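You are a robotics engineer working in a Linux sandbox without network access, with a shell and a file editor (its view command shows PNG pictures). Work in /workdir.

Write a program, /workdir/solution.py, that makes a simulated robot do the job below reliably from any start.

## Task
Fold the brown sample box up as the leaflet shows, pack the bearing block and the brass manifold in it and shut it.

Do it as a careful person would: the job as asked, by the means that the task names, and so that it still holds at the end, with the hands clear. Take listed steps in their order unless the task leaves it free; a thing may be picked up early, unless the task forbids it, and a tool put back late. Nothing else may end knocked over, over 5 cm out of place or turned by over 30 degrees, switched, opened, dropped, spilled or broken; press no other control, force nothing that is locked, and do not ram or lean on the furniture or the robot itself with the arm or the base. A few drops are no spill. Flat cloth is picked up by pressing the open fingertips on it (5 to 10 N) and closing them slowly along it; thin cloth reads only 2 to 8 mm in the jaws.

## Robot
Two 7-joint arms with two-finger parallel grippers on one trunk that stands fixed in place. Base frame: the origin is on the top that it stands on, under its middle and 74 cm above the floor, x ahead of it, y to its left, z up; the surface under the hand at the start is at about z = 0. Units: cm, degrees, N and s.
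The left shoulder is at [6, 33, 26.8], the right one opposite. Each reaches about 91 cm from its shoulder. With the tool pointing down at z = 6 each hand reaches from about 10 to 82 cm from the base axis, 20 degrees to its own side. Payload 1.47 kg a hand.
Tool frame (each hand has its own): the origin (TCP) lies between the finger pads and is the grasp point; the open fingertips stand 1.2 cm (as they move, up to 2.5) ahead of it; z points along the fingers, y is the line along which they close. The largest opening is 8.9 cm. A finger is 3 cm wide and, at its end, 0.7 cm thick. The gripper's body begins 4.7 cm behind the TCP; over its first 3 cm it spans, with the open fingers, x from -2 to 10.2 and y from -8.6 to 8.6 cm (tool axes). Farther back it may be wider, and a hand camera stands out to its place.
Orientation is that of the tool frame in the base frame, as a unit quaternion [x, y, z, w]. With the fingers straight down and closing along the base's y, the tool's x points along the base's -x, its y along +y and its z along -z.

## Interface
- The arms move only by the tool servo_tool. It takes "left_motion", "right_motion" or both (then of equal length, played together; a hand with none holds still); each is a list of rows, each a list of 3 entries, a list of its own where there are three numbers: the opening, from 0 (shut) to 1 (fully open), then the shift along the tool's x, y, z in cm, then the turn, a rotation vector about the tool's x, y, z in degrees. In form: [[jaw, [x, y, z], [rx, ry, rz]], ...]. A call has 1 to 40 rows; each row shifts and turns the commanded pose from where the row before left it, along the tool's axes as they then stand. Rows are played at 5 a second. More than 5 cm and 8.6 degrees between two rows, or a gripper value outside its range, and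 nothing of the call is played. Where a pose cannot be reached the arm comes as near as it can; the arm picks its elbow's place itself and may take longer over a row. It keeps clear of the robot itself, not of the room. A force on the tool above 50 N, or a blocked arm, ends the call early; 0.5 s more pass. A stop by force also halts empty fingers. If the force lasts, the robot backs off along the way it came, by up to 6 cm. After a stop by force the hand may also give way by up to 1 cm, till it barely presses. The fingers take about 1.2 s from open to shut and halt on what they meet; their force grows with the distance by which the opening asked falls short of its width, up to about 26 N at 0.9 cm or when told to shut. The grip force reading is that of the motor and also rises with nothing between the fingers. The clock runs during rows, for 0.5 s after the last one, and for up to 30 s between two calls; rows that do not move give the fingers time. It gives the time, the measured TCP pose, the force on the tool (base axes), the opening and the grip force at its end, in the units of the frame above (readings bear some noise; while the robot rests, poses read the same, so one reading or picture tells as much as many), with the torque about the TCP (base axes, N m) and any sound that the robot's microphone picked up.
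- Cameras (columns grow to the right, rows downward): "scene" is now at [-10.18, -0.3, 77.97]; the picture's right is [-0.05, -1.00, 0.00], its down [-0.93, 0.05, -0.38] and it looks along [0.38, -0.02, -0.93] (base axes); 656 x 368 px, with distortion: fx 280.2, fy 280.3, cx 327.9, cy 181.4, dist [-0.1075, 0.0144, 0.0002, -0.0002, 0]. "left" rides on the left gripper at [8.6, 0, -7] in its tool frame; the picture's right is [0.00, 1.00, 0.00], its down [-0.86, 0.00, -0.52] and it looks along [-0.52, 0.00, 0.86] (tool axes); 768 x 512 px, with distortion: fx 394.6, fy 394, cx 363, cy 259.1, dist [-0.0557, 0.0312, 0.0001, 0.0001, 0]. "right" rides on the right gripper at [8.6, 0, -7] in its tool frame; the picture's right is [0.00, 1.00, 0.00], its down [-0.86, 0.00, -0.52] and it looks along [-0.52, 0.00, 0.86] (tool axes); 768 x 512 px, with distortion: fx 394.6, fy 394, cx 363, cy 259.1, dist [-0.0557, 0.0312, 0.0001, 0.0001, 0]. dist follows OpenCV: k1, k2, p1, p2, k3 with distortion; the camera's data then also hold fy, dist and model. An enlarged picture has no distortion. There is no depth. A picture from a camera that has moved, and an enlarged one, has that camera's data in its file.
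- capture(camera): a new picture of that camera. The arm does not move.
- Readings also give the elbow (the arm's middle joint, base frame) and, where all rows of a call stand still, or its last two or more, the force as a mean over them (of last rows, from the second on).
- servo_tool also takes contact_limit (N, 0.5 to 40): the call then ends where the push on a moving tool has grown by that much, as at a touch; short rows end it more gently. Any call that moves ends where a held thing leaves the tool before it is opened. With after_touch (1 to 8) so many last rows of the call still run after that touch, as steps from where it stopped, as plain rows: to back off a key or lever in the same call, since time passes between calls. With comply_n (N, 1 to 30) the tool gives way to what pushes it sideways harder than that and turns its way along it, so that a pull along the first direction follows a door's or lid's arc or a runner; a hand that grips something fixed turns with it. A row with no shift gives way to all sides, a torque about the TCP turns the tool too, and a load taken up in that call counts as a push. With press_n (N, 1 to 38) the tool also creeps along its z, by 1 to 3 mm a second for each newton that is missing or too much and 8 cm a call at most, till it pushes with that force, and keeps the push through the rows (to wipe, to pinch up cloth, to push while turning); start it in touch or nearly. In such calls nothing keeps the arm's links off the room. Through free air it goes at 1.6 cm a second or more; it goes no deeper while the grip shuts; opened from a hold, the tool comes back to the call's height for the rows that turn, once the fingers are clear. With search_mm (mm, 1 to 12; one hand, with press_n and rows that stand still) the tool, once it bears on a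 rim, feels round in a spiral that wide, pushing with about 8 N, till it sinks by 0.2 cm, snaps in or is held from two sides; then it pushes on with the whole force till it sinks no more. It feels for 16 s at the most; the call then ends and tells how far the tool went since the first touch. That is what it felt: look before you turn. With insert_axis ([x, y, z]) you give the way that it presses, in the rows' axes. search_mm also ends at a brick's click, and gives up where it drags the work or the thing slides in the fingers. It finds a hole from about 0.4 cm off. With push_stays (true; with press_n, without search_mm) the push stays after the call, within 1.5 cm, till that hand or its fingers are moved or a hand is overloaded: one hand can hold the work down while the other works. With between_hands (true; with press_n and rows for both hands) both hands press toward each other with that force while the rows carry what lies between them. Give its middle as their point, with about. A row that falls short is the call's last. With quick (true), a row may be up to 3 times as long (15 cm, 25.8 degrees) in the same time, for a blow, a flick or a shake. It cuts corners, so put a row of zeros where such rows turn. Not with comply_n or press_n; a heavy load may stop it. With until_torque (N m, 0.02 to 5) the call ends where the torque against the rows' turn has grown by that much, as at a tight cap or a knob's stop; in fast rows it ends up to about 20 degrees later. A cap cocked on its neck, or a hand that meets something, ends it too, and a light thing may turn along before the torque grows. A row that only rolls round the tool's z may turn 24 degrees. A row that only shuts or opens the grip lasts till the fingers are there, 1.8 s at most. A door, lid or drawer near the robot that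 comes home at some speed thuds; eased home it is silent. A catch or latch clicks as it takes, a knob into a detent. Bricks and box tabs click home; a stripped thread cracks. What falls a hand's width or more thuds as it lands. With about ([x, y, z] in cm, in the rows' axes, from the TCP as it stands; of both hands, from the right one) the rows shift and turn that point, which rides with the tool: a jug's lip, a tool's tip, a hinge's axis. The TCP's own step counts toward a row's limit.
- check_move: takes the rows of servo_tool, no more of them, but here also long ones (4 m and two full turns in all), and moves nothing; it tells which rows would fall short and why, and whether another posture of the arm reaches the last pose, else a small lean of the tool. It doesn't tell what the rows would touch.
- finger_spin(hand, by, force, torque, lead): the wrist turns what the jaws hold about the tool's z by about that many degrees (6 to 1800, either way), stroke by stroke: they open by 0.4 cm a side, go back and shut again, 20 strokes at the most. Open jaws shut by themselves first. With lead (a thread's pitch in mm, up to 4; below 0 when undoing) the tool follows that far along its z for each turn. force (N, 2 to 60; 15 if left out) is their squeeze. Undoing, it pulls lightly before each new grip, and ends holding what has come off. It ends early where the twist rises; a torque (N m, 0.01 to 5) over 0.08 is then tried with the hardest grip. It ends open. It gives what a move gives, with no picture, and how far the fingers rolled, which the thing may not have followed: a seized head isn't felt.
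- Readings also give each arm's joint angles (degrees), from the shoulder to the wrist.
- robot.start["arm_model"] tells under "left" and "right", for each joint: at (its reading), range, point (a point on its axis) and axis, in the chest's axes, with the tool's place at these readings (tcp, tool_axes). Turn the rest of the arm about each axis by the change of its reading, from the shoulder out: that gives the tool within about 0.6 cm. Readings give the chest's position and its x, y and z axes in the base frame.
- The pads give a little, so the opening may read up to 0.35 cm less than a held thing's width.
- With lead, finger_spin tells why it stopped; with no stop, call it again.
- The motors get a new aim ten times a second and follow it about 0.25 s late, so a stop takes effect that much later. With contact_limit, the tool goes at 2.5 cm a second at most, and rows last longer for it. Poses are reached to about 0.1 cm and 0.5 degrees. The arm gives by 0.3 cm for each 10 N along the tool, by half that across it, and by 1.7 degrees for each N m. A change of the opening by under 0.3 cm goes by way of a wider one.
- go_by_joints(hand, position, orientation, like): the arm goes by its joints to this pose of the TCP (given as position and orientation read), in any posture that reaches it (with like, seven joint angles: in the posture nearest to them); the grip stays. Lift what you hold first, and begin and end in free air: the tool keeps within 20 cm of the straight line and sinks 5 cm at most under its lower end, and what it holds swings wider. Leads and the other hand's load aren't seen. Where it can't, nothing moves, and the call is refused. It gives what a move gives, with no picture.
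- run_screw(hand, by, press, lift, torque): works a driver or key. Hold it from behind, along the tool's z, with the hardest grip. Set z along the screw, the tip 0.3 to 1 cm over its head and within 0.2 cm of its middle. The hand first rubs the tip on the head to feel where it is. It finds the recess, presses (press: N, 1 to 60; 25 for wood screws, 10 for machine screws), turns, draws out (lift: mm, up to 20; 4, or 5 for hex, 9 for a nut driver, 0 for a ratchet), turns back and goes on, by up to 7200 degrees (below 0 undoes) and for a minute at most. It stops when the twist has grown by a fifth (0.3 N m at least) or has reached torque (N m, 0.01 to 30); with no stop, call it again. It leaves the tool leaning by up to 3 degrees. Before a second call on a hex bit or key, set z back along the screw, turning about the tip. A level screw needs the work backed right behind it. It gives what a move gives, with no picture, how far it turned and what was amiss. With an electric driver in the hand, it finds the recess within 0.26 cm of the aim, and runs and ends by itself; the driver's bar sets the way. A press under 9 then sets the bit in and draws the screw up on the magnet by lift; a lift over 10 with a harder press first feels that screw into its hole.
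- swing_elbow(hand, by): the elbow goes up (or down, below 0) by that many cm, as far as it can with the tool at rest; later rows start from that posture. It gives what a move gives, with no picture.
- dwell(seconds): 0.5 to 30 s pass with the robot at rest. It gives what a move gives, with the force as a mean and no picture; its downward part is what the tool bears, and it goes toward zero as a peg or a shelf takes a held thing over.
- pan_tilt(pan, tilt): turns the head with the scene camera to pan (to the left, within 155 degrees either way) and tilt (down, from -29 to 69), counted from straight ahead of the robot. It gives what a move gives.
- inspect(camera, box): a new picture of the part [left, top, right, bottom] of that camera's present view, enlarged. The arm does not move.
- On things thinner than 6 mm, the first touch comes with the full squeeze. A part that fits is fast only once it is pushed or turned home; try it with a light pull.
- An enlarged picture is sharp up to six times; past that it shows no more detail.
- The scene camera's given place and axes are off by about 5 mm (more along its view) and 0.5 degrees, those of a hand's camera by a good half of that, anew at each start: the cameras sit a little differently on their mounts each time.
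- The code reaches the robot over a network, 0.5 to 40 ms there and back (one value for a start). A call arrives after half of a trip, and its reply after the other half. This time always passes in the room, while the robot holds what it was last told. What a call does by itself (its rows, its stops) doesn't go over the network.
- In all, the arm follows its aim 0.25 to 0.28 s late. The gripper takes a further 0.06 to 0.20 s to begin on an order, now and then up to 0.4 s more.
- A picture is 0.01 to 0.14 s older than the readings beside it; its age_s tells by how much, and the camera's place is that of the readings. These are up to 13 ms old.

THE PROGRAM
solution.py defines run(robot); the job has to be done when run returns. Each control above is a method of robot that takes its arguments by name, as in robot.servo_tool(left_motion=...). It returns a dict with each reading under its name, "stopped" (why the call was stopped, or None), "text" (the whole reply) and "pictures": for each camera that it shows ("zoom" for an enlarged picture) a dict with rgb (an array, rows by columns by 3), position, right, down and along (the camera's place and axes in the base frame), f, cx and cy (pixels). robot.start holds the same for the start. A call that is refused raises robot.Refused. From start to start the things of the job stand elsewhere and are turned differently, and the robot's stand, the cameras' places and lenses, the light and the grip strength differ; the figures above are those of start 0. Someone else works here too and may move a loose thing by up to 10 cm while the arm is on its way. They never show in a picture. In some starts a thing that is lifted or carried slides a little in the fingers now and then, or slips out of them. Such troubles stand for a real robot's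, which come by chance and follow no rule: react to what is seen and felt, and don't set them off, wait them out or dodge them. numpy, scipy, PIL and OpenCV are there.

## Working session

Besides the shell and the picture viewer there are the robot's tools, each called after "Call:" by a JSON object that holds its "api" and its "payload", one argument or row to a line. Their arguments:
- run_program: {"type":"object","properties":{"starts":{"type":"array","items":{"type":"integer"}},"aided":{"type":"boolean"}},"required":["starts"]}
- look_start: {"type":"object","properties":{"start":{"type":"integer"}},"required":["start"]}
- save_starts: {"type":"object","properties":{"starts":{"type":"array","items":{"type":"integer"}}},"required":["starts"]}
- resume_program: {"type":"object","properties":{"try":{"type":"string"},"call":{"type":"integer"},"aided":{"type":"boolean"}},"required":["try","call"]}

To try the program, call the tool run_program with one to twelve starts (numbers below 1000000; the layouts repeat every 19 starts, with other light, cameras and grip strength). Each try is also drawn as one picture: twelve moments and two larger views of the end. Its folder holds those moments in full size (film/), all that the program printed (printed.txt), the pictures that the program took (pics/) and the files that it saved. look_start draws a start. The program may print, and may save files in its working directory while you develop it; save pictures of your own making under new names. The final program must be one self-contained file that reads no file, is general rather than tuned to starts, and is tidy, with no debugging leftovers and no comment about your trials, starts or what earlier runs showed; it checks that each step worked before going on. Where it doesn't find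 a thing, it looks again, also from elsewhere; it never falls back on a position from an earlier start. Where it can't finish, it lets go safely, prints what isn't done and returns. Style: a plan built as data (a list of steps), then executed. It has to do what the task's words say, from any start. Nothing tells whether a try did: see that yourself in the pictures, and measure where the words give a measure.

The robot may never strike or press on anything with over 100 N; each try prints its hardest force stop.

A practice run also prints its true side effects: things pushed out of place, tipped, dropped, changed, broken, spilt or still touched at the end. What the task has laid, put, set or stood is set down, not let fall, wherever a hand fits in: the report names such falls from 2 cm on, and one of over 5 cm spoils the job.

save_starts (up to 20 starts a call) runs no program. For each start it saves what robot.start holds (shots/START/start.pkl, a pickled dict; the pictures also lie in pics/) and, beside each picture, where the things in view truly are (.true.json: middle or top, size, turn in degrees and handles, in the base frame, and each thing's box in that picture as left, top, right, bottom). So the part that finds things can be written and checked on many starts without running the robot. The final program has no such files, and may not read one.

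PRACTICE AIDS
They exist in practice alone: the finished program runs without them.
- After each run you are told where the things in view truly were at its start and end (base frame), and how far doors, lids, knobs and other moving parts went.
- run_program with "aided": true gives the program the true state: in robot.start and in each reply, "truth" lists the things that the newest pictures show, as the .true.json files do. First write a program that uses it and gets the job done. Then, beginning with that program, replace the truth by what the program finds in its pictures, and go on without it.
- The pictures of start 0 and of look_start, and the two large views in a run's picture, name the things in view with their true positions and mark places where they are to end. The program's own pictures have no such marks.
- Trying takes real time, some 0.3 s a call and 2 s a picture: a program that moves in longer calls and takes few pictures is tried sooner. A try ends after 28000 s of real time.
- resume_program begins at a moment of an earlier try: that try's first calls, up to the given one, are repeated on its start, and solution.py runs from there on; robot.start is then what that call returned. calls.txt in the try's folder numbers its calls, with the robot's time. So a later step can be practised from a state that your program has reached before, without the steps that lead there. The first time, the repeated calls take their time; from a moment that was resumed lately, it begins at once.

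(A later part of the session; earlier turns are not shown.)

```bash
cd /workdir && cat src/a_geom.py src/b_vision.py
```

```text
"""Folds the sample box as its leaflet shows, packs the bearing block and the manifold, and shuts it.

Units are cm, degrees and N. The box frame has its origin on the table under the middle of the box's
bottom, y toward the lid and x toward the side wall that is far from the robot while the box is folded.
The job is the list PLAN at the end of this file.
"""
import re
from collections import namedtuple
from itertools import product

import cv2
import numpy as np
from scipy.optimize import least_squares
from scipy.spatial import ConvexHull
from scipy.spatial.transform import Rotation


class Trouble(Exception):
    """A step did not go as meant."""


# ---------------------------------------------------------------- geometry

X, Y, Z = np.eye(3)
OPEN = 8.89                      # widest opening of the jaws
TIP = np.array([0, 0, 2.45])     # end of the shut fingers, in the tool frame
WRIST = 24.7                     # from the TCP back to the wrist's joint
FINGER_END = 0.65                # thickness of a finger at its end
CAMERA = np.array([8.6, 0, -7])  # a hand's camera, in the tool frame
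CAMERA_PITCH = 31.1              # angle between that camera and the fingers

Pose = namedtuple('Pose', 'p R opening', defaults=[None])


def sind(a):
    return np.sin(np.radians(a))


def cosd(a):
    return np.cos(np.radians(a))


def wrap(a, period=360):
    return (a + period / 2) % period - period / 2


def unit(v):
    return np.asarray(v, float) / np.linalg.norm(v)


def heading(azimuth):
    return np.array([cosd(azimuth), sind(azimuth), 0])


def azimuth(v):
    return np.degrees(np.arctan2(v[1], v[0]))


def turn(axis, angle):
    return Rotation.from_rotvec(unit(axis) * np.radians(angle)).as_matrix()


def tool_axes(z, x):
    z = unit(z)
    x = unit(x - z * (x @ z))
    return np.column_stack([x, np.cross(z, x), z])


def down(camera, lean=0, toward=0):
    """Fingers down, the camera on the side of one azimuth, the wrist leaning toward another."""
    return turn(heading(toward + 90), lean) @ tool_axes(-Z, heading(camera))


def finger_reach(opening):
    """How far the fingertips stand ahead of the TCP."""
    return np.sqrt(5.5 ** 2 - (0.49 * opening - 0.81) ** 2) - 3.0


def pad_end(R, side, opening):
    """In the tool frame, the end of the pad of the finger that lies toward side."""
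    return np.array([0, np.sign(R[:, 1] @ side) * opening / 2, finger_reach(opening)])


def between(a, b, count):
    """Evenly spaced values after a, up to and with b."""
    return np.linspace(a, b, count + 1)[1:]


def raised(pose, height):
    return pose._replace(p=np.r_[pose.p[:2], max(height, pose.p[2])])


def backed(pose, distance):
    return pose._replace(p=pose.p - distance * pose.R[:, 2])


def divide(way, step, swivel):
    """The way after its first pose, as poses that lie no more than a step and a swivel apart."""
    last, poses = way[0], []
    for pose in way[1:]:
        opening = last.opening if pose.opening is None else pose.opening
        spin = Rotation.from_matrix(last.R.T @ pose.R).as_rotvec()
        rows = max(np.linalg.norm(pose.p - last.p) / step, np.degrees(np.linalg.norm(spin)) / swivel)
        for part in between(0, 1, max(1, int(np.ceil(rows - 1e-6)))):
            R = last.R @ Rotation.from_rotvec(spin * part).as_matrix()
            poses.append(Pose(last.p + part * (pose.p - last.p), R, opening))
        last = poses[-1]
    return poses


def through(keys, count):
    """Rows of values that run evenly through the key rows, count of them from each to the next."""
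    return [row for a, b in zip(keys, keys[1:]) for row in between(a, b, count)]


class Place(namedtuple('Place', 'x y yaw')):
    """A frame that lies on the table."""

    @property
    def origin(self):
        return np.array([self.x, self.y, 0.0])

    @property
    def axes(self):
        c, s = cosd(self.yaw), sind(self.yaw)
        return np.array([[c, -s, 0], [s, c, 0], [0, 0, 1]])

    def world(self, points):
        return np.asarray(points, float) @ self.axes.T + self.origin

    def local(self, points):
        return (np.asarray(points, float) - self.origin) @ self.axes

    def tool(self, point, R, tool_point=TIP, opening=None):
        """The pose that brings a point of the tool, turned as R, to a point of this frame."""
        R = self.axes @ R
        return Pose(self.world(point) - R @ tool_point, R, opening)

    def toward(self, other, part):
        return Place(self.x + part * (other.x - self.x), self.y + part * (other.y - self.y),
                     self.yaw + part * wrap(other.yaw - self.yaw))

    def moved(self, x, y, yaw=0):
        return Place(*self.world((x, y, 0))[:2], self.yaw + yaw)

    def near(self, other, distance, angle):
        return self.distance(other) < distance and abs(wrap(self.yaw - other.yaw)) < angle

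    def distance(self, other):
        return np.hypot(self.x - other.x, self.y - other.y)


BASE = Place(0, 0, 0)


def rectangle(x0, x1, y0, y1):
    return [(x0, y0), (x1, y0), (x1, y1), (x0, y1)]


def at_height(points, z):
    return np.array([(x, y, z) for x, y in points], float)


def footprint(corners, grid, margin=0.0):
    """Which points of the grid lie under these convex parts, or within a margin of them."""
    covered = np.zeros(grid.shape[:-1], bool)
    for part in corners:
        sides = ConvexHull(part[:, :2], qhull_options='QJ').equations
        covered |= (grid[..., :2] @ sides[:, :2].T + sides[:, 2]).max(axis=-1) < margin
    return covered


def grid_of(x0, x1, y0, y1, pitch):
    x, y = np.meshgrid(np.arange(x0, x1, pitch), np.arange(y0, y1, pitch), indexing='ij')
    return np.dstack([x, y, 0 * x])


# ---------------------------------------------------------------- the things

Panel = namedtuple('Panel', 'outline parent hinge out', defaults=[None, (0, 0), 0])


class Shape:
    """Flat convex panels of one colour. Each hinges on its parent and lies toward the azimuth out when flat."""

    def __init__(self, colour, panels, low, high, grain, period=360):
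        self.colour, self.panels, self.grain, self.period = colour, panels, grain, period
        self.corners, self.rims, self.within, self.without = {}, {}, {}, {}
        for name, panel in panels.items():
            self.corners[name] = np.vstack([at_height(panel.outline, z) for z in (low, high)])
            ends = at_height(panel.outline, 0)
            rim = [(a + part * (b - a), unit(b - a)) for a, b in zip(ends, np.roll(ends, 1, axis=0))
                   for part in np.linspace(0, 1, int(np.linalg.norm(b - a) / (0.7 * grain)) + 2)[1:-1]]
            points, along = np.array(rim).transpose(1, 0, 2)
            self.rims[name] = np.stack([points + low * Z, points + high * Z, points + low * Z + 0.1 * along], axis=1)
            outward = np.cross(along, Z)
            outward *= grain * np.sign(((points - ends.mean(axis=0)) * outward).sum(axis=1, keepdims=True))
            self.within[name] = np.vstack([points - outward + z * Z for z in (low, high)])
            self.without[name] = np.vstack([points + 1.3 * outward + z * Z for z in (low, high)])
        for name, points in self.without.items():
            self.without[name] = points[~footprint(self.corners.values(), points, grain / 2)]

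    def posed(self, parts, place, angles):
        """Points given for each flat panel, where they lie with the hinges at these angles."""
        frames = {None: (place.axes, place.origin)}
        for name, panel in self.panels.items():
            R, shift = frames[panel.parent]
            if angles.get(name):
                hinge, swing = np.r_[panel.hinge, CARD / 2], turn(heading(panel.out - 90), angles[name])
                R, shift = R @ swing, shift + R @ (hinge - swing @ hinge)
            frames[name] = R, shift
        return [parts[name] @ frames[name][0].T + frames[name][1] for name in parts]


class Thing:
    """A shape where it was last seen; home is where it was first found, and lost whether it may since have gone elsewhere."""

    def __init__(self, name, shape, angles=(), place=None):
        self.name, self.shape, self.angles = name, shape, dict(angles)
        self.place = self.home = place
        self.lost = False

    def corners(self, place=None):
        return self.shape.posed(self.shape.corners, place or self.place, self.angles)

    def swept(self, to):
        """Points whose hull covers the thing on its straight way to a place."""
        return np.vstack([part for share in (0, 0.33, 0.67, 1) for part in self.corners(self.place.toward(to, share))])

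    def rim(self, place=None, angles=None):
        return np.vstack(self.shape.posed(self.shape.rims, place or self.place, angles or self.angles))


def blank_panels():
    panels = {
        'bottom': Panel(rectangle(-8.65, 8.65, -8.15, 8.15), None, (0, 8.15), -90),
        'front': Panel(rectangle(-8.45, 8.45, -13.7, -8.15), 'bottom', (0, -8.15), -90),
        'strip': Panel(rectangle(-8.35, 8.35, -14.4, -13.7), 'front', (0, -13.7), -90),
        'inner': Panel([(-7.95, -19.6), (7.95, -19.6), (8.3, -14.4), (-8.3, -14.4)], 'strip', (0, -14.4), -90),
        'back': Panel(rectangle(-8.1, 8.1, 8.15, 13.7), None, (0, 8.15), 90),
        'lid': Panel(rectangle(-8.2, 8.2, 13.7, 28.9), 'back', (0, 13.7), 90),
        'flap': Panel([(-7.55, 28.9), (7.55, 28.9), (6.4, 33.4), (-6.4, 33.4)], 'lid', (0, 28.9), 90)}
    ear = np.array([(8.8, 7.85), (13.75, 7.85), (13.75, 12), (12.75, 13.9), (8.8, 13.9)])
    wing = np.array([(8.2, 14.4), (10.2, 15.3), (11.9, 17.3), (12.65, 19.5), (12.65, 26.4), (8.2, 28.1)])
    for side, s in (('far', 1), ('near', -1)):
        panels[f'{side} wall'] = Panel(rectangle(8.65 * s, 13.9 * s, -8.1, 8.1), 'bottom', (8.65 * s, 0), 90 - 90 * s)
        panels[f'{side} tab'] = Panel(rectangle(3.1 * s, 6.3 * s, -19.9, -17.5), 'inner')
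        panels[f'{side} wing'] = Panel(wing * (s, 1), 'lid', (8.2 * s, 0), 90 - 90 * s)
        for end, e in (('back', 1), ('front', -1)):
            panels[f'{side} {end} ear'] = Panel(ear * (s, e), f'{side} wall', (0, 7.85 * e), 90 * e)
    return panels


def brick(colour, length, width, low, high, grain=0.5):
    return Shape(colour, {'body': Panel(rectangle(-length / 2, length / 2, -width / 2, width / 2))}, low, high, grain, 180)


CARD = 0.3
AGREED = 0.7                     # share of a silhouette that has to agree with the views
BLANK = Shape('card', blank_panels(), 0, CARD, 1.1)
BLOCK = brick('pale', 8.4, 4.4, 0, 1.7)
MANIFOLD = brick('pale', 6.0, 3.2, 0, 1.7)
STAPLER = brick('red', 14.6, 3.4, 3.4, 5.2)
RAIL = brick('blue', 1.0, 100, 0, 8, 1.0)
LEAFLET = Shape('pale', {'foot': Panel(rectangle(-9.5, 9.7, -21, 21)),
                         'board': Panel(rectangle(-9.5, 21, -21, 21), 'foot', (-9.5, 0))}, 0, CARD, 1.4)
POST = brick('pale', 10, 9, 0, 70, 5)
FOOT = Shape('pale', {'body': Panel([7 * heading(azimuth)[:2] for azimuth in range(0, 360, 45)])}, 0, 20, 3)


# ---------------------------------------------------------------- seeing

def ramp(value, zero, one):
    return np.clip((value - zero) / (one - zero), 0, 1)


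def sample(image, pixels):
    u, v = (np.float32(np.atleast_2d(pixels[..., i])) for i in (0, 1))
    return cv2.remap(image, u, v, cv2.INTER_LINEAR).reshape(pixels.shape[:-1])


class Camera:
    """What is learnt of a camera: the table's tint in it, and how it sits on its mount (shift and turn)."""

    def __init__(self, name):
        self.name, self.tint, self.mount = name, None, np.zeros(6)
        self.trust = 0.2 if name == 'scene' else 1.0

    def slack(self, shape):
        """How far an edge may lie from where it is expected."""
        return 0.25 if self.mount.any() else max(0.25, 0.55 * shape.grain)


class View:
    """One picture. For each colour, its score is 1 where that shows, -1 on its background and 0 where neither does."""

    def __init__(self, camera, picture):
        self.camera, self.position = camera, np.array(picture['position'])
        self.axes = np.column_stack([picture['right'], picture['down'], picture['along']])
        self.focal, self.centre = np.array([picture['f'], picture['fy']]), np.array([picture['cx'], picture['cy']])
        self.distortion = picture['dist'][:2]
        rgb = cv2.GaussianBlur(np.float32(picture['rgb']), (0, 0), 0.7)
        logs, light = np.log(rgb + 4), rgb[..., 1]
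        tints = logs[..., ::2] - logs[..., 1:2]
        if camera.tint is None:
            pixels = self.project(grid_of(10, 45, -25, 35, 1))
            seen = np.dstack([sample(tints[..., i].copy(), pixels) for i in (0, 1)])
            camera.tint = np.median(seen[np.abs(seen[..., 0] + 0.32) < 0.12], axis=0)
        red, blue = np.float32(tints - camera.tint).transpose(2, 0, 1)
        lit = ramp(rgb.max(axis=2), 35, 50)
        ground = lit * ramp(np.hypot(np.maximum(red, 0), blue), 0.13, 0.05)
        table = ground * ramp(red, -0.14, -0.08)
        brownish = lit * ramp(np.abs(blue + 0.55 * np.maximum(red, 0) + 0.03), 0.16, 0.11) * ramp(light, 240, 220)
        glare = ramp(light / (np.vdot(light, table) + 1e4) * (table.sum() + 70), 1.5, 1.7)
        crimson = lit * ramp(red, 0.5, 0.7) * ramp(blue, -0.3, -0.2)
        steel = lit * ramp(blue - 0.7 * red, 0.06, 0.12) * ramp(blue, 0.05, 0.1)
        others = np.maximum.reduce([ground, brownish * (1 - glare), crimson, steel])
        self.scores = {'card': brownish * (2 * ramp(red, 0.05, 0.29) - 1), 'red': 2 * crimson - 1, 'blue': steel - ground,
                       'pale': ramp(light, 45, 70) * (1 - others) - others, 'table': table}

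    def project(self, points, mount=None):
        mount = self.camera.mount if mount is None else mount
        local = (points - self.position) @ (self.axes @ Rotation.from_rotvec(np.radians(mount[3:])).as_matrix()) - mount[:3]
        flat = np.clip(local[..., :2] / np.maximum(local[..., 2:], 0.5), -4, 4)
        radius = np.minimum((flat ** 2).sum(axis=-1, keepdims=True), 2.5)
        return flat * (1 + radius * (self.distortion[0] + radius * self.distortion[1])) * self.focal + self.centre

    def cover(self, rims):
        """Which pixels these panels would fill."""
        mask = np.zeros(self.scores['card'].shape, np.float32)
        for rim in rims:
            cv2.fillConvexPoly(mask, cv2.convexHull(np.int32(16 * self.project(rim.reshape(-1, 3)))), 1, shift=4)
        return mask

    def silhouette(self, thing, angles=None):
        shape, angles = thing.shape, angles or thing.angles
        rims = shape.posed(shape.rims, thing.place, angles)
        corners = shape.posed(shape.corners, thing.place, angles)
        return self.cover(np.vstack([rim[:, :2].reshape(-1, 3), ends]) for rim, ends in zip(rims, corners))

    def edges(self, thing, reach):
        """For the points of the thing's rim that lie on its silhouette, the edge found within reach of each."""
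        rim = thing.rim()
        size = (rim[:, 0] - self.position) @ self.axes[:, 2] / self.focal[0]
        slit = 2 * int(np.clip(0.45 / np.median(size), 1, 10)) + 1
        mask = cv2.morphologyEx(self.silhouette(thing), cv2.MORPH_CLOSE, np.ones((slit, slit)))
        low, high, ahead = self.project(rim).transpose(1, 0, 2)
        normal = (ahead - low)[:, ::-1] * (1, -1)
        normal /= np.linalg.norm(normal, axis=1, keepdims=True) + 1e-9
        middle, spare = (low + high) / 2, np.abs(((high - low) * normal).sum(axis=1, keepdims=True)) / 2 + 2
        outward = sample(mask, middle - spare * normal) - sample(mask, middle + spare * normal)
        normal *= np.sign(outward)[:, None]
        face = np.int32(((high - low) * normal).sum(axis=1) > 0)
        pixel = np.where(face[:, None], high, low)
        inside = ((pixel > 6) & (pixel < np.array(mask.shape[::-1]) - 6)).all(axis=1)
        index = np.flatnonzero((np.abs(outward) > 0.9) & inside)
        if len(index) == 0:
            return Edges(index, index, np.zeros((0, 2)), np.zeros((0, 2)), np.zeros(0), 0, 0)
        face, pixel, normal, size = face[index], pixel[index], normal[index], size[index]
        span = int(np.clip(reach / np.median(size), 2, 50))
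        steps = np.arange(-span - 3, span + 4)
        profile = sample(self.scores[thing.shape.colour], pixel[:, None] + steps[:, None] * normal[:, None])
        window = np.lib.stride_tricks.sliding_window_view(profile, 7, axis=1)
        step = window[..., :2].mean(axis=2) - window[..., 5:].mean(axis=2)
        best = (step - 0.4 * np.abs(steps[3:-3]) / span).argmax(axis=1)
        rows = np.arange(len(index))
        offset = best - span + window[rows, best, 1:6].sum(axis=1) / 2
        found = step[rows, best] > 1.3
        right = found & (np.abs(offset) * size < self.camera.slack(thing.shape) + size)
        wrong = ~right & ((profile[:, 0] < -0.5) | (profile[:, -1] > 0.5))
        return Edges(index[found], face[found], (pixel + offset[:, None] * normal)[found], normal[found],
                     size[found], right.sum(), wrong.sum())


Edges = namedtuple('Edges', 'index face pixel normal size right wrong')


def fit(thing, views, hinges=(), cameras=(), reaches=(1.5, 0.8, 0.4)):
    """Lays the thing's silhouette on the edges in the views by its place, these hinges and these cameras' mounts.

    Returns the share of the silhouette that agrees with the views, 0 if too little of it shows.
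    """
    def unpack(values):
        mounts = dict(zip(cameras, values[3 + len(hinges):].reshape(-1, 6)))
        return Place(*values[:3]), {**thing.angles, **dict(zip(hinges, values[3:]))}, mounts

    def misses(values):
        place, angles, mounts = unpack(values)
        rim = thing.rim(place, angles)
        return np.concatenate([(values - prior) * stiffness] + [
            ((view.project(rim[e.index, e.face], mounts.get(view.camera)) - e.pixel) * e.normal).sum(axis=1)
            * e.size * view.camera.trust for view, e in zip(views, edges)])

    values = np.concatenate([thing.place, [thing.angles.get(name, 0) for name in hinges]] + [c.mount for c in cameras])
    stiffness = np.r_[0.05, 0.05, 0.02, np.full(len(hinges), 0.004), np.full(6 * len(cameras), 0.3)]
    prior = np.r_[values[:3 + len(hinges)], np.zeros(6 * len(cameras))]
    for reach in reaches:
        edges = [view.edges(thing, reach) for view in views]
        values = least_squares(misses, values, loss='soft_l1', f_scale=0.08, x_scale=0.05 / np.minimum(stiffness, 0.05), max_nfev=6).x
        values[3:3 + len(hinges)] = values[3:3 + len(hinges)].clip(-25, 120)
        thing.place, thing.angles, mounts = unpack(values)
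        for camera, mount in mounts.items():
            camera.mount = mount
    edges = [view.edges(thing, view.camera.slack(thing.shape) + 0.15) for view in views]
    right, wrong = (sum(getattr(e, count) * view.camera.trust for view, e in zip(views, edges)) for count in ('right', 'wrong'))
    return right / (right + wrong) if sum(e.right for e in edges) >= min(30, 0.4 * len(thing.rim())) else 0


def guess_angles(thing, views, changes):
    """Makes that change of the hinges' angles, if any, with which the silhouette covers the thing's colour best."""
    def cover(angles):
        return (sum(np.vdot(view.silhouette(thing, angles), view.scores[thing.shape.colour]) for view in views)
                - 2 * sum(abs(angle - thing.angles.get(hinge, 0)) for hinge, angle in angles.items()))
    thing.angles = max([{**thing.angles, **change} for change in ({}, *changes)], key=cover)


def search(thing, views, area, yaws, hidden=()):
    """The likeliest places in the area (x0, x1, y0, y1): a view shows the thing's colour there and its background around."""
    shape = thing.shape
    body, ring = (np.vstack(shape.posed(points, BASE, thing.angles)) for points in (shape.within, shape.without))
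    pick = np.random.default_rng(0).permutation
    body, ring = pick(body)[:80], pick(ring)[:80]
    points, weights = np.vstack([body, ring]), np.r_[np.full(len(body), 1 / len(body)), np.full(len(ring), -1 / len(ring))]
    levels, pitch = np.round(points[:, 2].clip(0) / 0.85) * 0.85, shape.grain
    pad = int(np.linalg.norm(points, axis=1).max() / pitch) + 2
    grid = grid_of(area[0] - pad * pitch, area[1] + pad * pitch, area[2] - pad * pitch, area[3] + pad * pitch, pitch)
    rows, columns = np.array(grid.shape[:2]) - 2 * pad
    found = []
    for view in views:
        score = view.scores[shape.colour].copy()
        for other in hidden:
            score[cv2.dilate(view.silhouette(other), np.ones((5, 5))) > 0] = 0
        plans = {z: sample(score, view.project(grid + z * Z)) for z in set(levels)}
        for yaw in yaws:
            total = np.zeros((rows, columns), np.float32)
            cells = np.int32(np.round(Place(0, 0, yaw).world(points)[:, :2] / pitch)) + pad
            for (i, j), z, weight in zip(cells, levels, np.float32(weights)):
                total += weight * plans[z][i:i + rows, j:j + columns]
            i, j = np.unravel_index(total.argmax(), total.shape)
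            found.append((total[i, j] + 0.2 * view.camera.trust, Place(*grid[i + pad, j + pad, :2], yaw), view))
    best = []
    for score, place, view in sorted(found, key=lambda entry: -entry[0]):
        if score > 0.6 and not any(view is seen_in and place.near(other, 3, 20) for _, other, seen_in in best):
            best.append((score, place, view))
    return best[:5]


def find(thing, views, area, yaws, hidden=(), hinges=()):
    """Searches for the thing and fits it. Returns whether it was found; if not, it stays where it was."""
    yaw, angles, fits = (thing.place or BASE).yaw, thing.angles, [(0, thing.place, thing.angles)]
    for score, place, view in search(thing, views, area, yaws, hidden):
        thing.place, thing.angles = place._replace(yaw=yaw + wrap(place.yaw - yaw, thing.shape.period)), angles
        share = fit(thing, [view], hinges, reaches=thing.shape.grain * np.array([2.5, 2, 1.5, 0.8]))
        if share > AGREED:
            fits.append((share + score / 2, thing.place, thing.angles))
            thing.share = getattr(thing, 'share', []) + [(round(share, 2), round(float(score), 2), view.camera.name[0], np.round(thing.place))]  #D
    merit, thing.place, thing.angles = max(fits, key=lambda entry: entry[0])
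    return merit > 0
```

```bash
cd /workdir && cat src/c_arm.py src/d_table.py
```

```text
# ---------------------------------------------------------------- arms

class Linkage:
    """The joints of one arm, to tell beforehand where it reaches and what it would touch."""

    def __init__(self, model, chest):
        self.zero = np.array(model['at'])
        self.low, self.high = np.array(model['range']).T + [[3], [-3]]
        self.points = np.array(model['point']) + chest
        self.axes = np.array([unit(axis) for axis in model['axis']])
        self.tcp = np.array(model['tcp']) + chest
        self.tool = Rotation.from_matrix(np.array(model['tool_axes']).T).as_matrix()
        self.shoulder, self.foot = self.points[1], self.points[0] * [1, 1, 0]

    def forward(self, joints):
        """The tool's pose, and a point and the direction of each joint's axis."""
        turns = Rotation.from_rotvec(self.axes * np.radians(joints - self.zero)[:, None]).as_matrix()
        R, shift, points, axes = np.eye(3), np.zeros(3), np.empty((7, 3)), np.empty((7, 3))
        for i in range(7):
            points[i], axes[i] = R @ self.points[i] + shift, R @ self.axes[i]
            R = R @ turns[i]
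            shift = points[i] - R @ self.points[i]
        return Pose(R @ self.tcp + shift, R @ self.tool), points, axes

    def solve(self, pose, joints):
        """Joint angles near the given ones that reach the pose, or None."""
        for count in range(30):
            now, points, axes = self.forward(joints)
            miss = np.r_[pose.p - now.p, 20 * Rotation.from_matrix(pose.R @ now.R.T).as_rotvec()]
            if np.linalg.norm(miss) < 0.05:
                return joints
            jacobian = np.vstack([np.cross(axes, now.p - points).T, 20 * axes.T])
            elbow_up = np.eye(7)[2] * np.radians(np.clip(-joints[2], -10, 10)) * (count < 3)
            step = np.degrees(elbow_up + jacobian.T @ np.linalg.solve(jacobian @ jacobian.T + 2 * np.eye(6), miss - jacobian @ elbow_up))
            joints = np.clip(joints + step * min(1, 25 / np.abs(step).max()), self.low, self.high)
        return None

    def posture(self, pose):
        """Joint angles that reach the pose with the elbow up, or None."""
        bearing = azimuth(pose.p - WRIST * pose.R[:, 2] - self.foot)
        seed = np.array([self.axes[0][2] * bearing, -10, 0, 120, 0, 70, 0])
        found = [self.solve(pose, seed + np.r_[np.zeros(6), roll]) for roll in (-120, 0, 120)]
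        found = [joints for joints in found if joints is not None and abs(joints[2]) < 35]
        return min(found, key=lambda joints: np.abs(joints - seed)[:6].sum(), default=None)

    def follow(self, poses, joints):
        """The joint angles all along the poses, starting from these, or None where one is out of reach."""
        along = []
        for pose in poses:
            joints = None if joints is None else self.solve(pose, joints)
            if joints is None or abs(joints[2]) > 60 or np.linalg.norm(pose.p - WRIST * pose.R[:, 2] - self.shoulder) < 21:
                return None
            along.append(joints)
        return along

    def balls(self, joints, opening):
        """Balls (x, y, z, radius) that cover the hand and the forearm."""
        pose, points, _ = self.forward(joints)
        hand = [(-3.3, 0, -10, 2.6), (5, 0, -9, 2.5), (9, 0, -8.2, 2.8)]
        hand += [(0, 0, z, 4.7) for z in (-16, -21, -25)]
        for side in (-1, 1):
            hand += [(x, side * (opening / 2 + 0.5), z, 0.8) for x in (-0.8, 0.8) for z in (1.3, -0.5)]
            hand += [(0, side * (3.4 + 0.4 * opening), -5.4, 1.7), (0, side * 2.2, -7.5, 3), (0, side * 2.2, -11.5, 3.2)]
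        hand = np.array(hand)
        hand[:, :3] = hand[:, :3] @ pose.R.T + pose.p
        forearm = np.linspace(points[5], points[3], 6)[:4]
        return np.vstack([hand, np.c_[forearm, np.full(4, 5.0)]])


class Rig:
    """The robot and its newest readings."""

    def __init__(self, robot):
        self.robot = robot
        self.readings = robot.start
        self.heard = ''
        self.left, self.right = self.hands = Hand(self, 'left'), Hand(self, 'right')

    def call(self, control, **arguments):
        try:
            self.readings = getattr(self.robot, control)(**arguments)
        except self.robot.Refused as refusal:
            raise Trouble(f'{control} was refused: {refusal}')
        self.heard += self.readings.get('heard') or ''
        note(self.readings)  #D
        if self.readings['stopped']:
            for hand in self.hands:
                hand.take_aim_from_readings()
        return self.readings['stopped']

    def play(self, ways, step=4.5, swivel=8.0, rest=0, carrying=False, at_best=False, **options):
        """Moves the hands together along their ways. Returns whether a touch or their reach ended that early."""
        ways = {hand: divide([hand.aim, *way], step, swivel) for hand, way in ways.items()}
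        count = max(len(way) for way in ways.values()) + rest
        for hand, way in ways.items():
            way += (way[-1:] or [hand.aim]) * (count - len(way))
        while any(ways.values()):
            aims = {hand: [hand.aim] for hand in self.hands}
            rows = {f'{hand.name}_motion': [hand.row_to(pose) for pose in way[:40]] for hand, way in ways.items()}
            stopped = self.call('servo_tool', **rows, **options)
            if 'out of reach' in self.readings['text']:
                for hand in ways:
                    hand.take_aim_from_readings()
                if not at_best:
                    raise Trouble('a pose was out of reach')
                return True
            if stopped and 'left the tool' in stopped:
                if carrying:
                    raise Trouble('what was held slipped from the fingers')
                row = re.search(r'row (\d+)', self.readings['text'])
                aims.update({hand: way[int(row.group(1)) if row else 1:] or way[-1:] for hand, way in ways.items()})
                return self.play(aims, step + 0.1, swivel + 0.1, **options)
            if stopped and 'contact_limit' in options:
                return True
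            if stopped:
                raise Trouble(stopped)
            ways = {hand: way[40:] for hand, way in ways.items()}
        return False


class Hand:
    """One arm with its gripper; aim is the pose that it was last told, and astray whether a stop has made that unsure."""

    def __init__(self, rig, name):
        self.rig, self.name = rig, name
        self.side = 1 if name == 'left' else -1
        self.arm = Linkage(rig.readings['arm_model'][name], np.array(rig.readings['chest position']))
        self.aim = self.pose._replace(opening=min(OPEN, self.width))
        self.loaded, self.astray = False, True

    def reading(self, what):
        return np.array(self.rig.readings[f'{self.name}_{what}'], float)

    @property
    def pose(self):
        return Pose(self.reading('position'), Rotation.from_quat(self.reading('orientation')).as_matrix())

    @property
    def width(self):
        return float(self.reading('gripper_width'))

    @property
    def force(self):
        return self.reading('mean force' if f'{self.name}_mean force' in self.rig.readings else 'contact_force')

    def at(self, tool_point):
        return self.pose.p + self.pose.R @ tool_point

    def kept_off(self, pose):
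        """The pose, moved outward where the wrist would be too near the arm's own foot."""
        outward = (pose.p - WRIST * pose.R[:, 2] - self.arm.foot) * (1, 1, 0)
        return pose._replace(p=pose.p + max(0, 26 - np.linalg.norm(outward)) * unit(outward))

    def take_aim_from_readings(self):
        self.aim, self.astray = self.pose._replace(opening=self.aim.opening), True

    def row_to(self, pose):
        last, self.aim = self.aim, pose
        return [float(np.clip(pose.opening / OPEN, 0, 1)), (last.R.T @ (pose.p - last.p)).tolist(),
                np.degrees(Rotation.from_matrix(last.R.T @ pose.R).as_rotvec()).tolist()]

    def move(self, *way, **options):
        return self.rig.play({self: way}, **options)

    def shift(self, by, **options):
        return self.move(self.aim._replace(p=self.aim.p + by), **options)

    def grip(self, opening):
        self.move(self.aim._replace(opening=opening))
        if opening > self.width + 0.5:
            self.move(rest=4)

    def travel(self, pose, height=37):
        """Goes to a pose in free air by way of a height that clears what stands on the table, and keeps the elbow up."""
        if np.linalg.norm(self.aim.p - pose.p) < 2 and np.trace(self.aim.R.T @ pose.R) > 2.99:
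            return
        risen, above = raised(self.aim, height), raised(pose, height)
        if self.astray:
            self.move(risen, at_best=True)
            self.go_by_joints(self.aim, self.reading('joint angles'))
        if abs(self.reading('joint angles')[2]) > 35:
            self.move(risen, at_best=True)
            self.rig.call('swing_elbow', hand=self.name, by=30)
            show(self, 'elbow')  #D
        if self.arm.follow(divide([self.aim, risen, above, pose], 8, 20), self.reading('joint angles')):
            self.move(risen, above, pose)
            return
        risen, above = raised(risen, 37), raised(above, 37)
        joints = self.arm.posture(above)
        if joints is None:
            raise Trouble(f'the {self.name} arm does not reach {pose.p.round()}')
        self.move(risen, at_best=True)
        log('   by joints', self.name, self.reading('joint angles').round(), joints.round())  #D
        self.go_by_joints(above, joints)
        self.move(pose)

    def centre_elbow(self):
        joints = self.arm.posture(self.aim)
        if joints is not None and np.abs(joints - self.reading('joint angles')).max() < 60:
            self.go_by_joints(self.aim, joints)

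    def go_by_joints(self, pose, joints):
        stopped = self.rig.call('go_by_joints', hand=self.name, position=pose.p.tolist(),
                                orientation=Rotation.from_matrix(pose.R).as_quat().tolist(), like=joints.tolist())
        if stopped:
            raise Trouble(stopped)
        self.aim, self.astray = pose._replace(opening=self.aim.opening), False

    def let_go(self):
        """Sets down what the hand carries, frees what it grips and draws back."""
        if self.loaded and self.width > 1:
            self.shift(-self.aim.p[2] * Z, step=0.5, contact_limit=5)
        self.loaded = False
        if self.width > self.aim.opening + 0.15:
            self.grip(min(OPEN, self.width + 2))
        if self.aim.p[2] < 24:
            self.move(backed(self.aim, 6), raised(backed(self.aim, 6), 24), step=3, at_best=True)

    def bear_down(self, newtons):
        """Presses straight down, without pushing sideways, on what the fingertips touch."""
        for _ in range(9):
            miss = newtons * Z - self.force
            if abs(miss[2]) < 3 and np.hypot(*miss[:2]) < 2.5:
                return
            self.shift(np.clip(-miss * [0.04, 0.04, 0.022], -0.3, 0.3), step=0.3, rest=3)
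            show(self, 'bear')  #D
        if self.force[2] < 0.7 * newtons:
            raise Trouble(f'the {self.name} hand found nothing to press on')


# ---------------------------------------------------------------- the table

LOOKOUTS = [(33, 42, 56), (60, 17, 54), (44, 58, 50), (28, 18, 56)]    # of the left camera; the right one's are mirrored
REACHED = (-10, 72, -70, 75)                                           # the area that is searched


class Table:
    """What is known of the table and of the things on it."""

    def __init__(self, rig):
        self.rig = rig
        self.cameras = {name: Camera(name) for name in ('scene', 'left', 'right')}
        self.leaflet, self.rail, self.box = Thing('leaflet', LEAFLET, {'board': 60}), Thing('rail', RAIL), Thing('box', BLANK)
        self.loose = Thing('stapler', STAPLER), Thing('bearing block', BLOCK), Thing('manifold', MANIFOLD)
        self.stapler, self.block, self.manifold = self.loose
        self.things = [self.leaflet, self.rail, self.box, *self.loose]
        self.stand = [Thing('post', POST, place=BASE)]
        self.stand += [Thing('foot', FOOT, place=Place(*hand.arm.foot[:2], 0)) for hand in rig.hands]
        self.grid = grid_of(-20, 80, -80, 100, 1)
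        self.bare = np.zeros(self.grid.shape[:2], bool)

    def views(self, *names):
        replies = {name: self.rig.robot.capture(camera=name) for name in names}
        for name in names: keep(replies[name], name)  #D
        views = [View(self.cameras[name], reply['pictures'][name]) for name, reply in replies.items()]
        for view in views:
            self.bare |= sample(view.scores['table'], view.project(self.grid)) > 0.7
        return views

    def look_out(self, hand, lookout=LOOKOUTS[0]):
        """Lifts the hand out of the way, its camera looking straight down."""
        R = down(0) @ turn(Y, CAMERA_PITCH)
        hand.travel(BASE.tool(np.multiply(lookout, (1, hand.side, 1)), R, CAMERA, 0))

    def survey(self, wanted, at_least=1):
        """Finds these things, looking from more places for as long as one of them is missing."""
        views, missing = [], [thing for thing in self.things if thing in wanted]
        for count, lookout in enumerate(LOOKOUTS, 1):
            for hand in sorted(self.rig.hands, key=lambda hand: hand.side * hand.aim.p[1]):
                self.look_out(hand, lookout)
            views += self.views('left', 'right', 'scene') if count == 1 else self.views('left', 'right')
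            for thing in missing[:] if count >= at_least else []:
                yaws = range(-75, 76, 4) if thing in (self.leaflet, self.rail) else range(0, thing.shape.period, 8)
                if find(thing, views, REACHED, yaws, self.hiding(thing, missing)):
                    if thing is self.leaflet:
                        fit(thing, views, cameras=[self.cameras['scene']], reaches=(2.5, 1.5, 0.8, 0.4))
                    elif thing not in self.loose:
                        fit(thing, views)
                    thing.home, thing.lost = thing.home or thing.place, False
                    missing.remove(thing)
                    told(thing)  #D
            if not missing:
                break
        for thing in (self.leaflet, self.box, *self.loose):
            if thing.place:
                self.bare |= footprint(thing.corners(), self.grid, 2)
        if missing:
            raise Trouble('could not find the ' + ' and the '.join(thing.name for thing in missing))

    def hiding(self, thing, missing=()):
        """The things that could be taken for this one."""
        others = [self.leaflet, self.block, self.manifold] if thing in self.loose else []
        return self.stand[1:] + [other for other in others if other.place and other not in (thing, *missing)]

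    def follow(self, thing, views, hinges=()):
        """Fits the thing near where it was last seen. Returns whether it was found there."""
        place, angles, thing.lost = thing.place, thing.angles, True
        share = fit(thing, views, hinges, reaches=(1.2, 0.7, 0.4))
        if share < 0.8 or (thing in self.loose and not thing.place.near(place, 1, 10)):
            thing.place, thing.angles = place, angles
            yaws = place.yaw + (np.arange(-90, 90, 10) if thing in self.loose else np.arange(-40, 41, 4))
            area = place.x - 14, place.x + 14, place.y - 14, place.y + 14
            if not find(thing, views, area, yaws, self.hiding(thing), hinges):
                log('   LOST', thing.name, '%.2f' % share)  #D
                return False
            fit(thing, views, hinges, reaches=(0.7, 0.4))
        told(thing, share)  #D
        thing.lost = False
        return True

    def room_before(self, place):
        """How far ahead the table is free for folding with the leaflet at this place."""
        x, y, z = self.leaflet.rim(place)[:, 0].T
        return (x - 0.58 * z)[(y > -32) & (y < 22) & (z < 9)].min(initial=50)

    def place_of(self, station):
        return Place(min(station.x, self.room_before(self.leaflet.place) - station.room), station.y, 0)

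    def solids(self, but=None, also=()):
        """The sides of the convex parts of all things but one, and where each part's sides begin."""
        parts = list(also)
        for thing in self.things + self.stand:
            if thing is not but and thing.place:
                corners = thing.corners()
                parts += [np.vstack([corners[0], corners[0] * (1, 1, 0)])] if len(corners) == 1 else corners
        if but is not self.leaflet:
            parts.append(self.leaflet.place.world([(x, y, z) for y in (-13, 13) for x, z in ((-9.5, 0), (9.7, 0), (5, 25))]))
        sides = [ConvexHull(part).equations for part in parts]
        return np.vstack(sides), np.cumsum([0] + [len(part) for part in sides[:-1]])

    def clearance(self, hand, way, solids, load=()):
        """How near the arm, and balls given in its tool frame, come to the solids along the way; -inf if out of reach."""
        poses = way[:1] + divide(way, 5, 20)
        postures = hand.arm.follow(poses, hand.arm.posture(poses[0]))
        if postures is None:
            return -np.inf
        balls = [hand.arm.balls(joints, pose.opening) for joints, pose in zip(postures, poses)]
        balls += [np.r_[pose.p + pose.R @ ball[:3], ball[3]] for pose in poses for ball in load]
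        balls, (sides, starts) = np.vstack(balls), solids
        return (np.maximum.reduceat(balls[:, :3] @ sides[:, :3].T + sides[:, 3], starts, axis=1).min(axis=1) - balls[:, 3]).min()

    def spots(self, thing, zones, margin, turns=(0,)):
        """The places on the bare table where the thing keeps a margin to all zones, a choice with the nearest first."""
        room = cv2.distanceTransform(np.uint8(self.bare & ~footprint(zones, self.grid)), cv2.DIST_L2, 5)
        spots = []
        for yaw in thing.place.yaw + np.array(turns):
            outline = np.unique(np.int32(np.round(thing.rim(Place(0, 0, yaw))[::3, 0, :2])), axis=0)
            least = np.min([np.roll(room, -offset, axis=(0, 1)) for offset in outline], axis=0)
            spots += [Place(x, y, yaw) for x, y, _ in self.grid[::2, ::2][least[::2, ::2] > margin]]
        chosen = []
        for spot in sorted(spots, key=lambda spot: spot.distance(thing.place) + 0.05 * abs(spot.yaw - thing.place.yaw)):
            if len(chosen) < 30 and not any(spot.near(other, 5, 1) for other in chosen):
                chosen.append(spot)
        return chosen


def first_clear(options, what, wanted=1.0, least=-0.2):
    """Of (clearance, choice) pairs, the first choice that leaves the wanted room, else the roomiest."""
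    best = least, None
    for clearance, choice in options:
        if clearance > wanted:
            return choice
        if clearance > best[0]:
            best = clearance, choice
    if best[1] is None:
        raise Trouble(f'found no way to {what}')
    log('   tight %.2f to' % best[0], what)  #D
    return best[1]
```

```bash
cd /workdir && cat src/e_moves.py
```

```text
# ---------------------------------------------------------------- moving things about

Carry = namedtuple('Carry', 'hand grasp way target')
DRAG_YIELD = 0.85                # share of the fingers' way that dragged card goes along


class Mover:
    """Carries, slides, drags and pushes the things of the table."""

    def __init__(self, rig, table):
        self.rig, self.table = rig, table

    def hands_near(self, place):
        return sorted(self.rig.hands, key=lambda hand: np.linalg.norm(hand.arm.foot - place.origin))

    def make_room_for(self, hand):
        other, = set(self.rig.hands) - {hand}
        self.table.look_out(other, LOOKOUTS[2])

    def carries(self, thing, targets, floor, routes, also):
        """Ways to carry the thing to one of the targets, each with its clearance; upright grasps and low ways first."""
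        table = self.table
        solids, later = table.solids(thing), table.solids(thing, also)
        length, width, _ = np.ptp(thing.corners(BASE)[0], axis=0)
        loose, grasps = width + (1.4 if floor else 2.5), []
        for along, lean, hand, camera in product((0, -2.4, 2.4), (0, -20, 15), self.hands_near(thing.place), (0, 180)):
            R = down(camera, lean, camera)
            tcp = np.array([along, 0, 0.25 + finger_reach(width) * cosd(lean) + 1.5 * abs(sind(lean))])
            grasp = thing.place.tool(tcp, R, np.zeros(3), width + (1.8 if along else 3))
            room = table.clearance(hand, [raised(grasp, 37), grasp], solids)
            if room > -0.2:
                grasps.append((room, hand, R, tcp, grasp))
        for target, (room, hand, R, tcp, grasp) in product(targets, grasps):
            if not 20 < np.linalg.norm(target.origin - hand.arm.foot) < 72 or hand.side * target.y < -22:
                continue
            end = target.tool(tcp + floor * Z, R, np.zeros(3), loose)
            room = min(room, table.clearance(hand, [raised(end, 30), end], later))
            load = [np.r_[R.T @ (np.array([x, 0, width / 2]) - tcp), width / 2] for x in np.linspace(-1, 1, 5) * (length - width) / 2]
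            for lift, route in product((4, 8, 12, 17, 22, 30), routes) if room > -0.2 else ():
                height = tcp[2] + lift
                way = [Pose(np.r_[grasp.p[:2], height], grasp.R, width)]
                way += divide(way + [Pose(np.r_[xy, height], end.R) for xy in (*route, end.p[:2])], 8, 45)
                way[1:-1] = map(hand.kept_off, way[1:-1])
                on_way = table.clearance(hand, way, solids, load)
                yield min(room, on_way - 0.5), Carry(hand, grasp, way + [end], target)
                if on_way > 1.5 or (on_way == -np.inf and lift > 12):
                    break

    def carry(self, thing, targets, floor=0.0, routes=((),), also=()):
        """Picks the thing up and sets it down at the first target that can be reached."""
        table, hand = self.table, None
        for _ in range(4):
            planned = thing.place
            carry = first_clear(self.carries(thing, targets, floor, routes, also), f'carry the {thing.name}')
            hover = raised(carry.grasp, 15)
            if hand is carry.hand and np.linalg.norm(hand.aim.p - hover.p) < 2 and np.trace(hand.aim.R.T @ hover.R) > 2.9:
                break
            hand = carry.hand
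            self.make_room_for(hand)
            hand.travel(hover)
            if not table.follow(thing, table.views(hand.name)):
                table.survey([thing])
        else:
            raise Trouble(f'the {thing.name} does not stay where it is seen')
        *way, end = carry.way
        log('   carry', thing.name, hand.name, np.array(carry.target), 'lift %.0f' % way[0].p[2], len(way), 'z', end.R[:, 2])  #D
        hand.move(hover, raised(carry.grasp, carry.grasp.p[2] + thing.corners(BASE)[0][:, 2].max() + 1))
        thing.lost = True
        if hand.move(carry.grasp, contact_limit=12):
            raise Trouble(f'the fingers met something on their way to the {thing.name}')
        hand.grip(0)
        table.views(hand.name); log('   GRASP', thing.name, DEV['k'])  #D
        if not -0.7 < hand.width - way[0].opening < 1.0:
            raise Trouble(f'the {thing.name} is not in the fingers')
        hand.loaded = True
        hand.move(*(pose._replace(opening=0) for pose in (*way, raised(end, min(way[-1].p[2], end.p[2] + 8)))), step=3, carrying=True)
        for newtons in (5, 12):
            if hand.aim.p[2] > end.p[2] + 0.5:
                hand.shift((end.p[2] - 0.1 - hand.aim.p[2]) * Z, step=0.4, contact_limit=newtons, carrying=True)
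        thing.place = carry.target
        show(hand, 'set')  #D
        hand.grip(end.opening)
        hand.loaded = False
        hand.move(raised(hand.aim, 15))
        if not table.follow(thing, table.views(hand.name)) or thing.place.distance(carry.target) > 3:
            raise Trouble(f'the {thing.name} does not lie where it was put')

    def slides(self, target):
        """Grips on a side edge of the leaflet's board from which it can be slid to the target."""
        table, leaflet = self.table, self.table.leaflet
        slope = np.array([cosd(60), 0, sind(60)])
        everything, others = table.solids(), table.solids(leaflet)
        for (tilt, height), hand, camera in product(((20, 15), (45, 15), (45, 26), (65, 26)), self.rig.hands, (1, -1)):
            R = tool_axes(-hand.side * cosd(tilt) * Y - sind(tilt) * slope, camera * slope)
            point = np.array([-9.5, hand.side * 20, CARD / 2]) + height * slope
            grip, end = (place.tool(point, R, np.zeros(3), 5.5) for place in (leaflet.place, target))
            way = [raised(backed(grip, 8), 40), backed(grip, 8), grip]
            room = min(table.clearance(hand, way, everything),
                       table.clearance(hand, [grip, end, backed(end, 8), raised(backed(end, 8), 40)], others))
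            yield room, (hand, point, R)

    def slide_leaflet(self, target):
        """Slides the leaflet by a side edge of its board."""
        table, leaflet = self.table, self.table.leaflet
        hand, point, R = first_clear(self.slides(target), 'slide the leaflet')
        log('   slide', hand.name, point, R[:, 2], R[:, 0], np.array(target))  #D
        self.make_room_for(hand)

        def grip_at(place, opening=None):
            return place.tool(point, R, np.zeros(3), opening)

        hand.travel(backed(grip_at(leaflet.place, 5.5), 8), 40)
        seen = leaflet.place
        if not table.follow(leaflet, table.views('scene')) or not leaflet.place.near(seen, 3, 10):
            raise Trouble('the leaflet is not where it was')
        hand.move(backed(grip_at(leaflet.place), 4), grip_at(leaflet.place), step=2)
        hand.grip(0)
        if not 0.1 < hand.width < 1:
            raise Trouble('the leaflet is not in the fingers')
        distance, leaflet.lost = leaflet.place.distance(target), True
        way = [grip_at(leaflet.place.toward(target, part)) for part in between(0, 1, int(distance) + 3)]
        hand.move(*way[:-2], carrying=True)
        if hand.move(*way[-2:], contact_limit=4, carrying=True):
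            hand.shift(-0.2 * unit(target.origin - leaflet.place.origin))
        hand.grip(5.5)
        leaflet.place = target
        hand.move(backed(hand.aim, 8))
        if not table.follow(leaflet, table.views('scene')) or not leaflet.place.near(target, 2, 6):
            raise Trouble('the leaflet did not go along')
        table.look_out(hand)

    def pressed_spots(self, hand, target):
        """Where the hand could press on flat card to drag the box, with its tool's turn and the card's width around.

        The bottom is left out, as it judders under a finger.
        """
        box, spots = self.table.box, []
        flat = [(0, 21, 8), (0, 27, 7), (4, 20, 3.5), (-4, 20, 3.5)]
        if box.angles.get('bottom', 0) < 5:
            flat += [(0, 12.3, 7)]
        if box.angles.get('front', 0) < 10:
            flat += [(0, -12.3, 7), (0, -16, 6), (4.5, -12.3, 4), (4.5, -16, 4)]
        if max(box.angles.values(), default=0) < 10:
            flat += [(6, 11.5, 5), (6.5, 22, 6), (9.5, 23, 3)] + [(10.8, y, 3.5) for y in (-10, -5, 0, 5, 10)]
        for (x, y, width), lean in product(flat, (0, 12)):
            point = box.place.world((x, y, 0))
            toward = azimuth(unit(point) + unit(point - hand.arm.foot))
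            R = box.place.axes.T @ down(wrap(box.place.yaw - target.yaw) / 2, lean, toward)
            if np.linalg.norm(point) > 11 and np.linalg.norm(point - hand.arm.foot) > 19:
                spots.append(((x, y, 0), R, width - 0.2 * lean))
        return spots

    def drags(self, target):
        """Ways to drag the box toward the target, with both hands or else with one; the longest and firmest first."""
        table, box = self.table, self.table.box
        solids, choices = table.solids(box), []
        left, right = ([(hand, *spot) for spot in self.pressed_spots(hand, target)] for hand in self.rig.hands)
        for a, b in product(left, right):
            apart = box.place.world(a[1]) - box.place.world(b[1])
            if apart[1] > 14 and a[1][1] - b[1][1] > 14:
                choices.append((20 + min(a[3], b[3]) + 0.1 * (a[1][1] - b[1][1]) + 0.1 * (a[3] + b[3]), [a, b]))
        choices += [(spot[3] - 0.2 * np.hypot(spot[1][0], spot[1][1] - 7), [spot]) for spot in left + right]
        rooms = {}
        for _, presses in sorted(choices, key=lambda choice: -choice[0]):
            goal = target if len(presses) == 2 else target._replace(yaw=box.place.yaw)
            travel = max(np.linalg.norm(goal.world(point) - box.place.world(point)) for _, point, _, _ in presses)
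            goal = box.place.toward(goal, min(1, 2.5 * min(press[3] for press in presses) / max(travel, 0.1)))
            for hand, point, R, _ in presses:
                if (hand, id(R)) not in rooms:
                    start, end = (place.tool(point + 0.5 * Z, R, opening=0) for place in (box.place, goal))
                    rooms[hand, id(R)] = table.clearance(hand, [raised(start, 22), start, end], solids)
            yield min(rooms[hand, id(R)] for hand, _, R, _ in presses), (presses, goal)

    def drag_box(self, target, distance=0.6, angle=2):
        """Drags the open box over the table under pressing fingertips."""
        table, box = self.table, self.table.box
        for _ in range(16):
            if box.place.near(target, distance, angle):
                return
            presses, goal = first_clear(self.drags(target), 'drag the box')
            log('   drag', [(h.name, p, R[:, 2].round(1)) for h, p, R, _ in presses], np.array(goal))  #D
            hands, planned = [press[0] for press in presses], box.place

            def ways(place, *heights):
                return {hand: [place.tool(point + (z + 1.4 * np.hypot(*R[:2, 2]) / 2) * Z, R, opening=0) for z in heights]
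                        for hand, point, R, _ in presses}

            if len(hands) == 1:
                self.make_room_for(hands[0])
            hovers = ways(planned, 16)
            if any(np.linalg.norm(hand.aim.p - way[0].p) > 3 for hand, way in hovers.items()):
                for hand in sorted(hands, key=lambda hand: hand.side * (hand.aim.p[1] - hovers[hand][0].p[1])):
                    hand.travel(hovers[hand][0], 37 if hand.aim.p[2] > 30 else 18)
                self.see_box(table.views(*(hand.name for hand in hands), 'scene'))
                if not box.place.near(planned, 2, 6):
                    continue
            self.rig.play(ways(box.place, 3, 1), rest=1)
            self.rig.play(ways(box.place, CARD - 0.35), step=0.3, rest=1)
            for hand in hands: show(hand, 'pressed')  #D
            travel = max(0.3, *(np.linalg.norm(goal.world(point) - box.place.world(point)) for _, point, _, _ in presses))
            steps = int(3 * travel) + 2
            along = [ways(box.place.toward(goal, part), CARD - 0.35) for part in between(0, (1 + 0.25 / travel) / DRAG_YIELD, steps)]
            self.rig.play({hand: [way[hand][0] for way in along] for hand in hands}, rest=1, contact_limit=30)
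            done = np.argmin([sum(np.linalg.norm(way[hand][0].p - hand.aim.p) for hand in hands) for way in along])
            for hand in hands: show(hand, 'dragged')  #D
            self.rig.play({hand: [raised(hand.aim, 3.5), raised(hand.aim, 18.5)] for hand in hands})
            box.place = box.place.toward(goal, (done + 1) / steps)
            self.see_box(table.views(*(hand.name for hand in hands), 'scene'))
        raise Trouble('the box did not come to its place')

    def see_box(self, views):
        if not self.table.follow(self.table.box, views):
            raise Trouble('lost sight of the box')

    def pushes(self, start, end):
        """Ways to push the shut box with the spread fingers from one place to another along one of its axes."""
        table, box, shift = self.table, self.table.box, start.local(end.origin)
        everything, others, toward = table.solids(box, box.corners(start)), table.solids(box), azimuth(shift)
        for lean, hand, camera in product((0, 15, -12), self.hands_near(start), (toward, toward + 180)):
            R = down(camera, lean, toward + 180)
            behind, pushed = (place.tool(2.2 * Z - gap * unit(shift), R, finger_reach(OPEN) * Z, OPEN)
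                              for place, gap in ((start, 12), (end, 10.2)))
            yield min(table.clearance(hand, [raised(behind, 37), behind], everything),
                      table.clearance(hand, [behind, pushed, raised(pushed, 30)], others)), (hand, behind, pushed, end)

    def push_routes(self, targets):
        """The first pushes of routes that take the box to one of the targets in one or two legs."""
        table, box = self.table, self.table.box
        obstacles = [np.vstack(thing.corners()) for thing in (table.leaflet, table.rail, table.stapler, *table.stand)]
        for target, axis in product(targets, (Y, X)):
            corner = box.place.moved(*(box.place.local(target.origin) * axis)[:2])
            legs = [(a, b) for a, b in ((box.place, corner), (corner, target)) if a.distance(b) > 1.5]
            passed = [box.rim(a.toward(b, part))[:, 0] for a, b in legs for part in (0.3, 0.6, 1)]
            if legs and not footprint(obstacles, np.vstack(passed), 0.5).any():
                best = [max(self.pushes(*leg), key=lambda option: min(option[0], 1)) for leg in legs]
                yield min(room for room, _ in best), best[0][1]

    def push_box(self, targets):
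        """Pushes the shut box once, toward the first of the targets that can be reached."""
        hand, behind, end, place = first_clear(self.push_routes(targets), 'push the box aside', 0.4)
        log('   push', hand.name, np.array(place), end.R[:, 0], end.R[:, 2])  #D
        self.make_room_for(hand)
        hand.travel(raised(behind, 10))
        hand.move(behind, end, step=1.2)
        hand.move(end._replace(p=end.p + unit(behind.p - end.p)), raised(end, 22))
        self.table.box.place = place
        self.see_box(self.table.views(hand.name, 'scene'))
```

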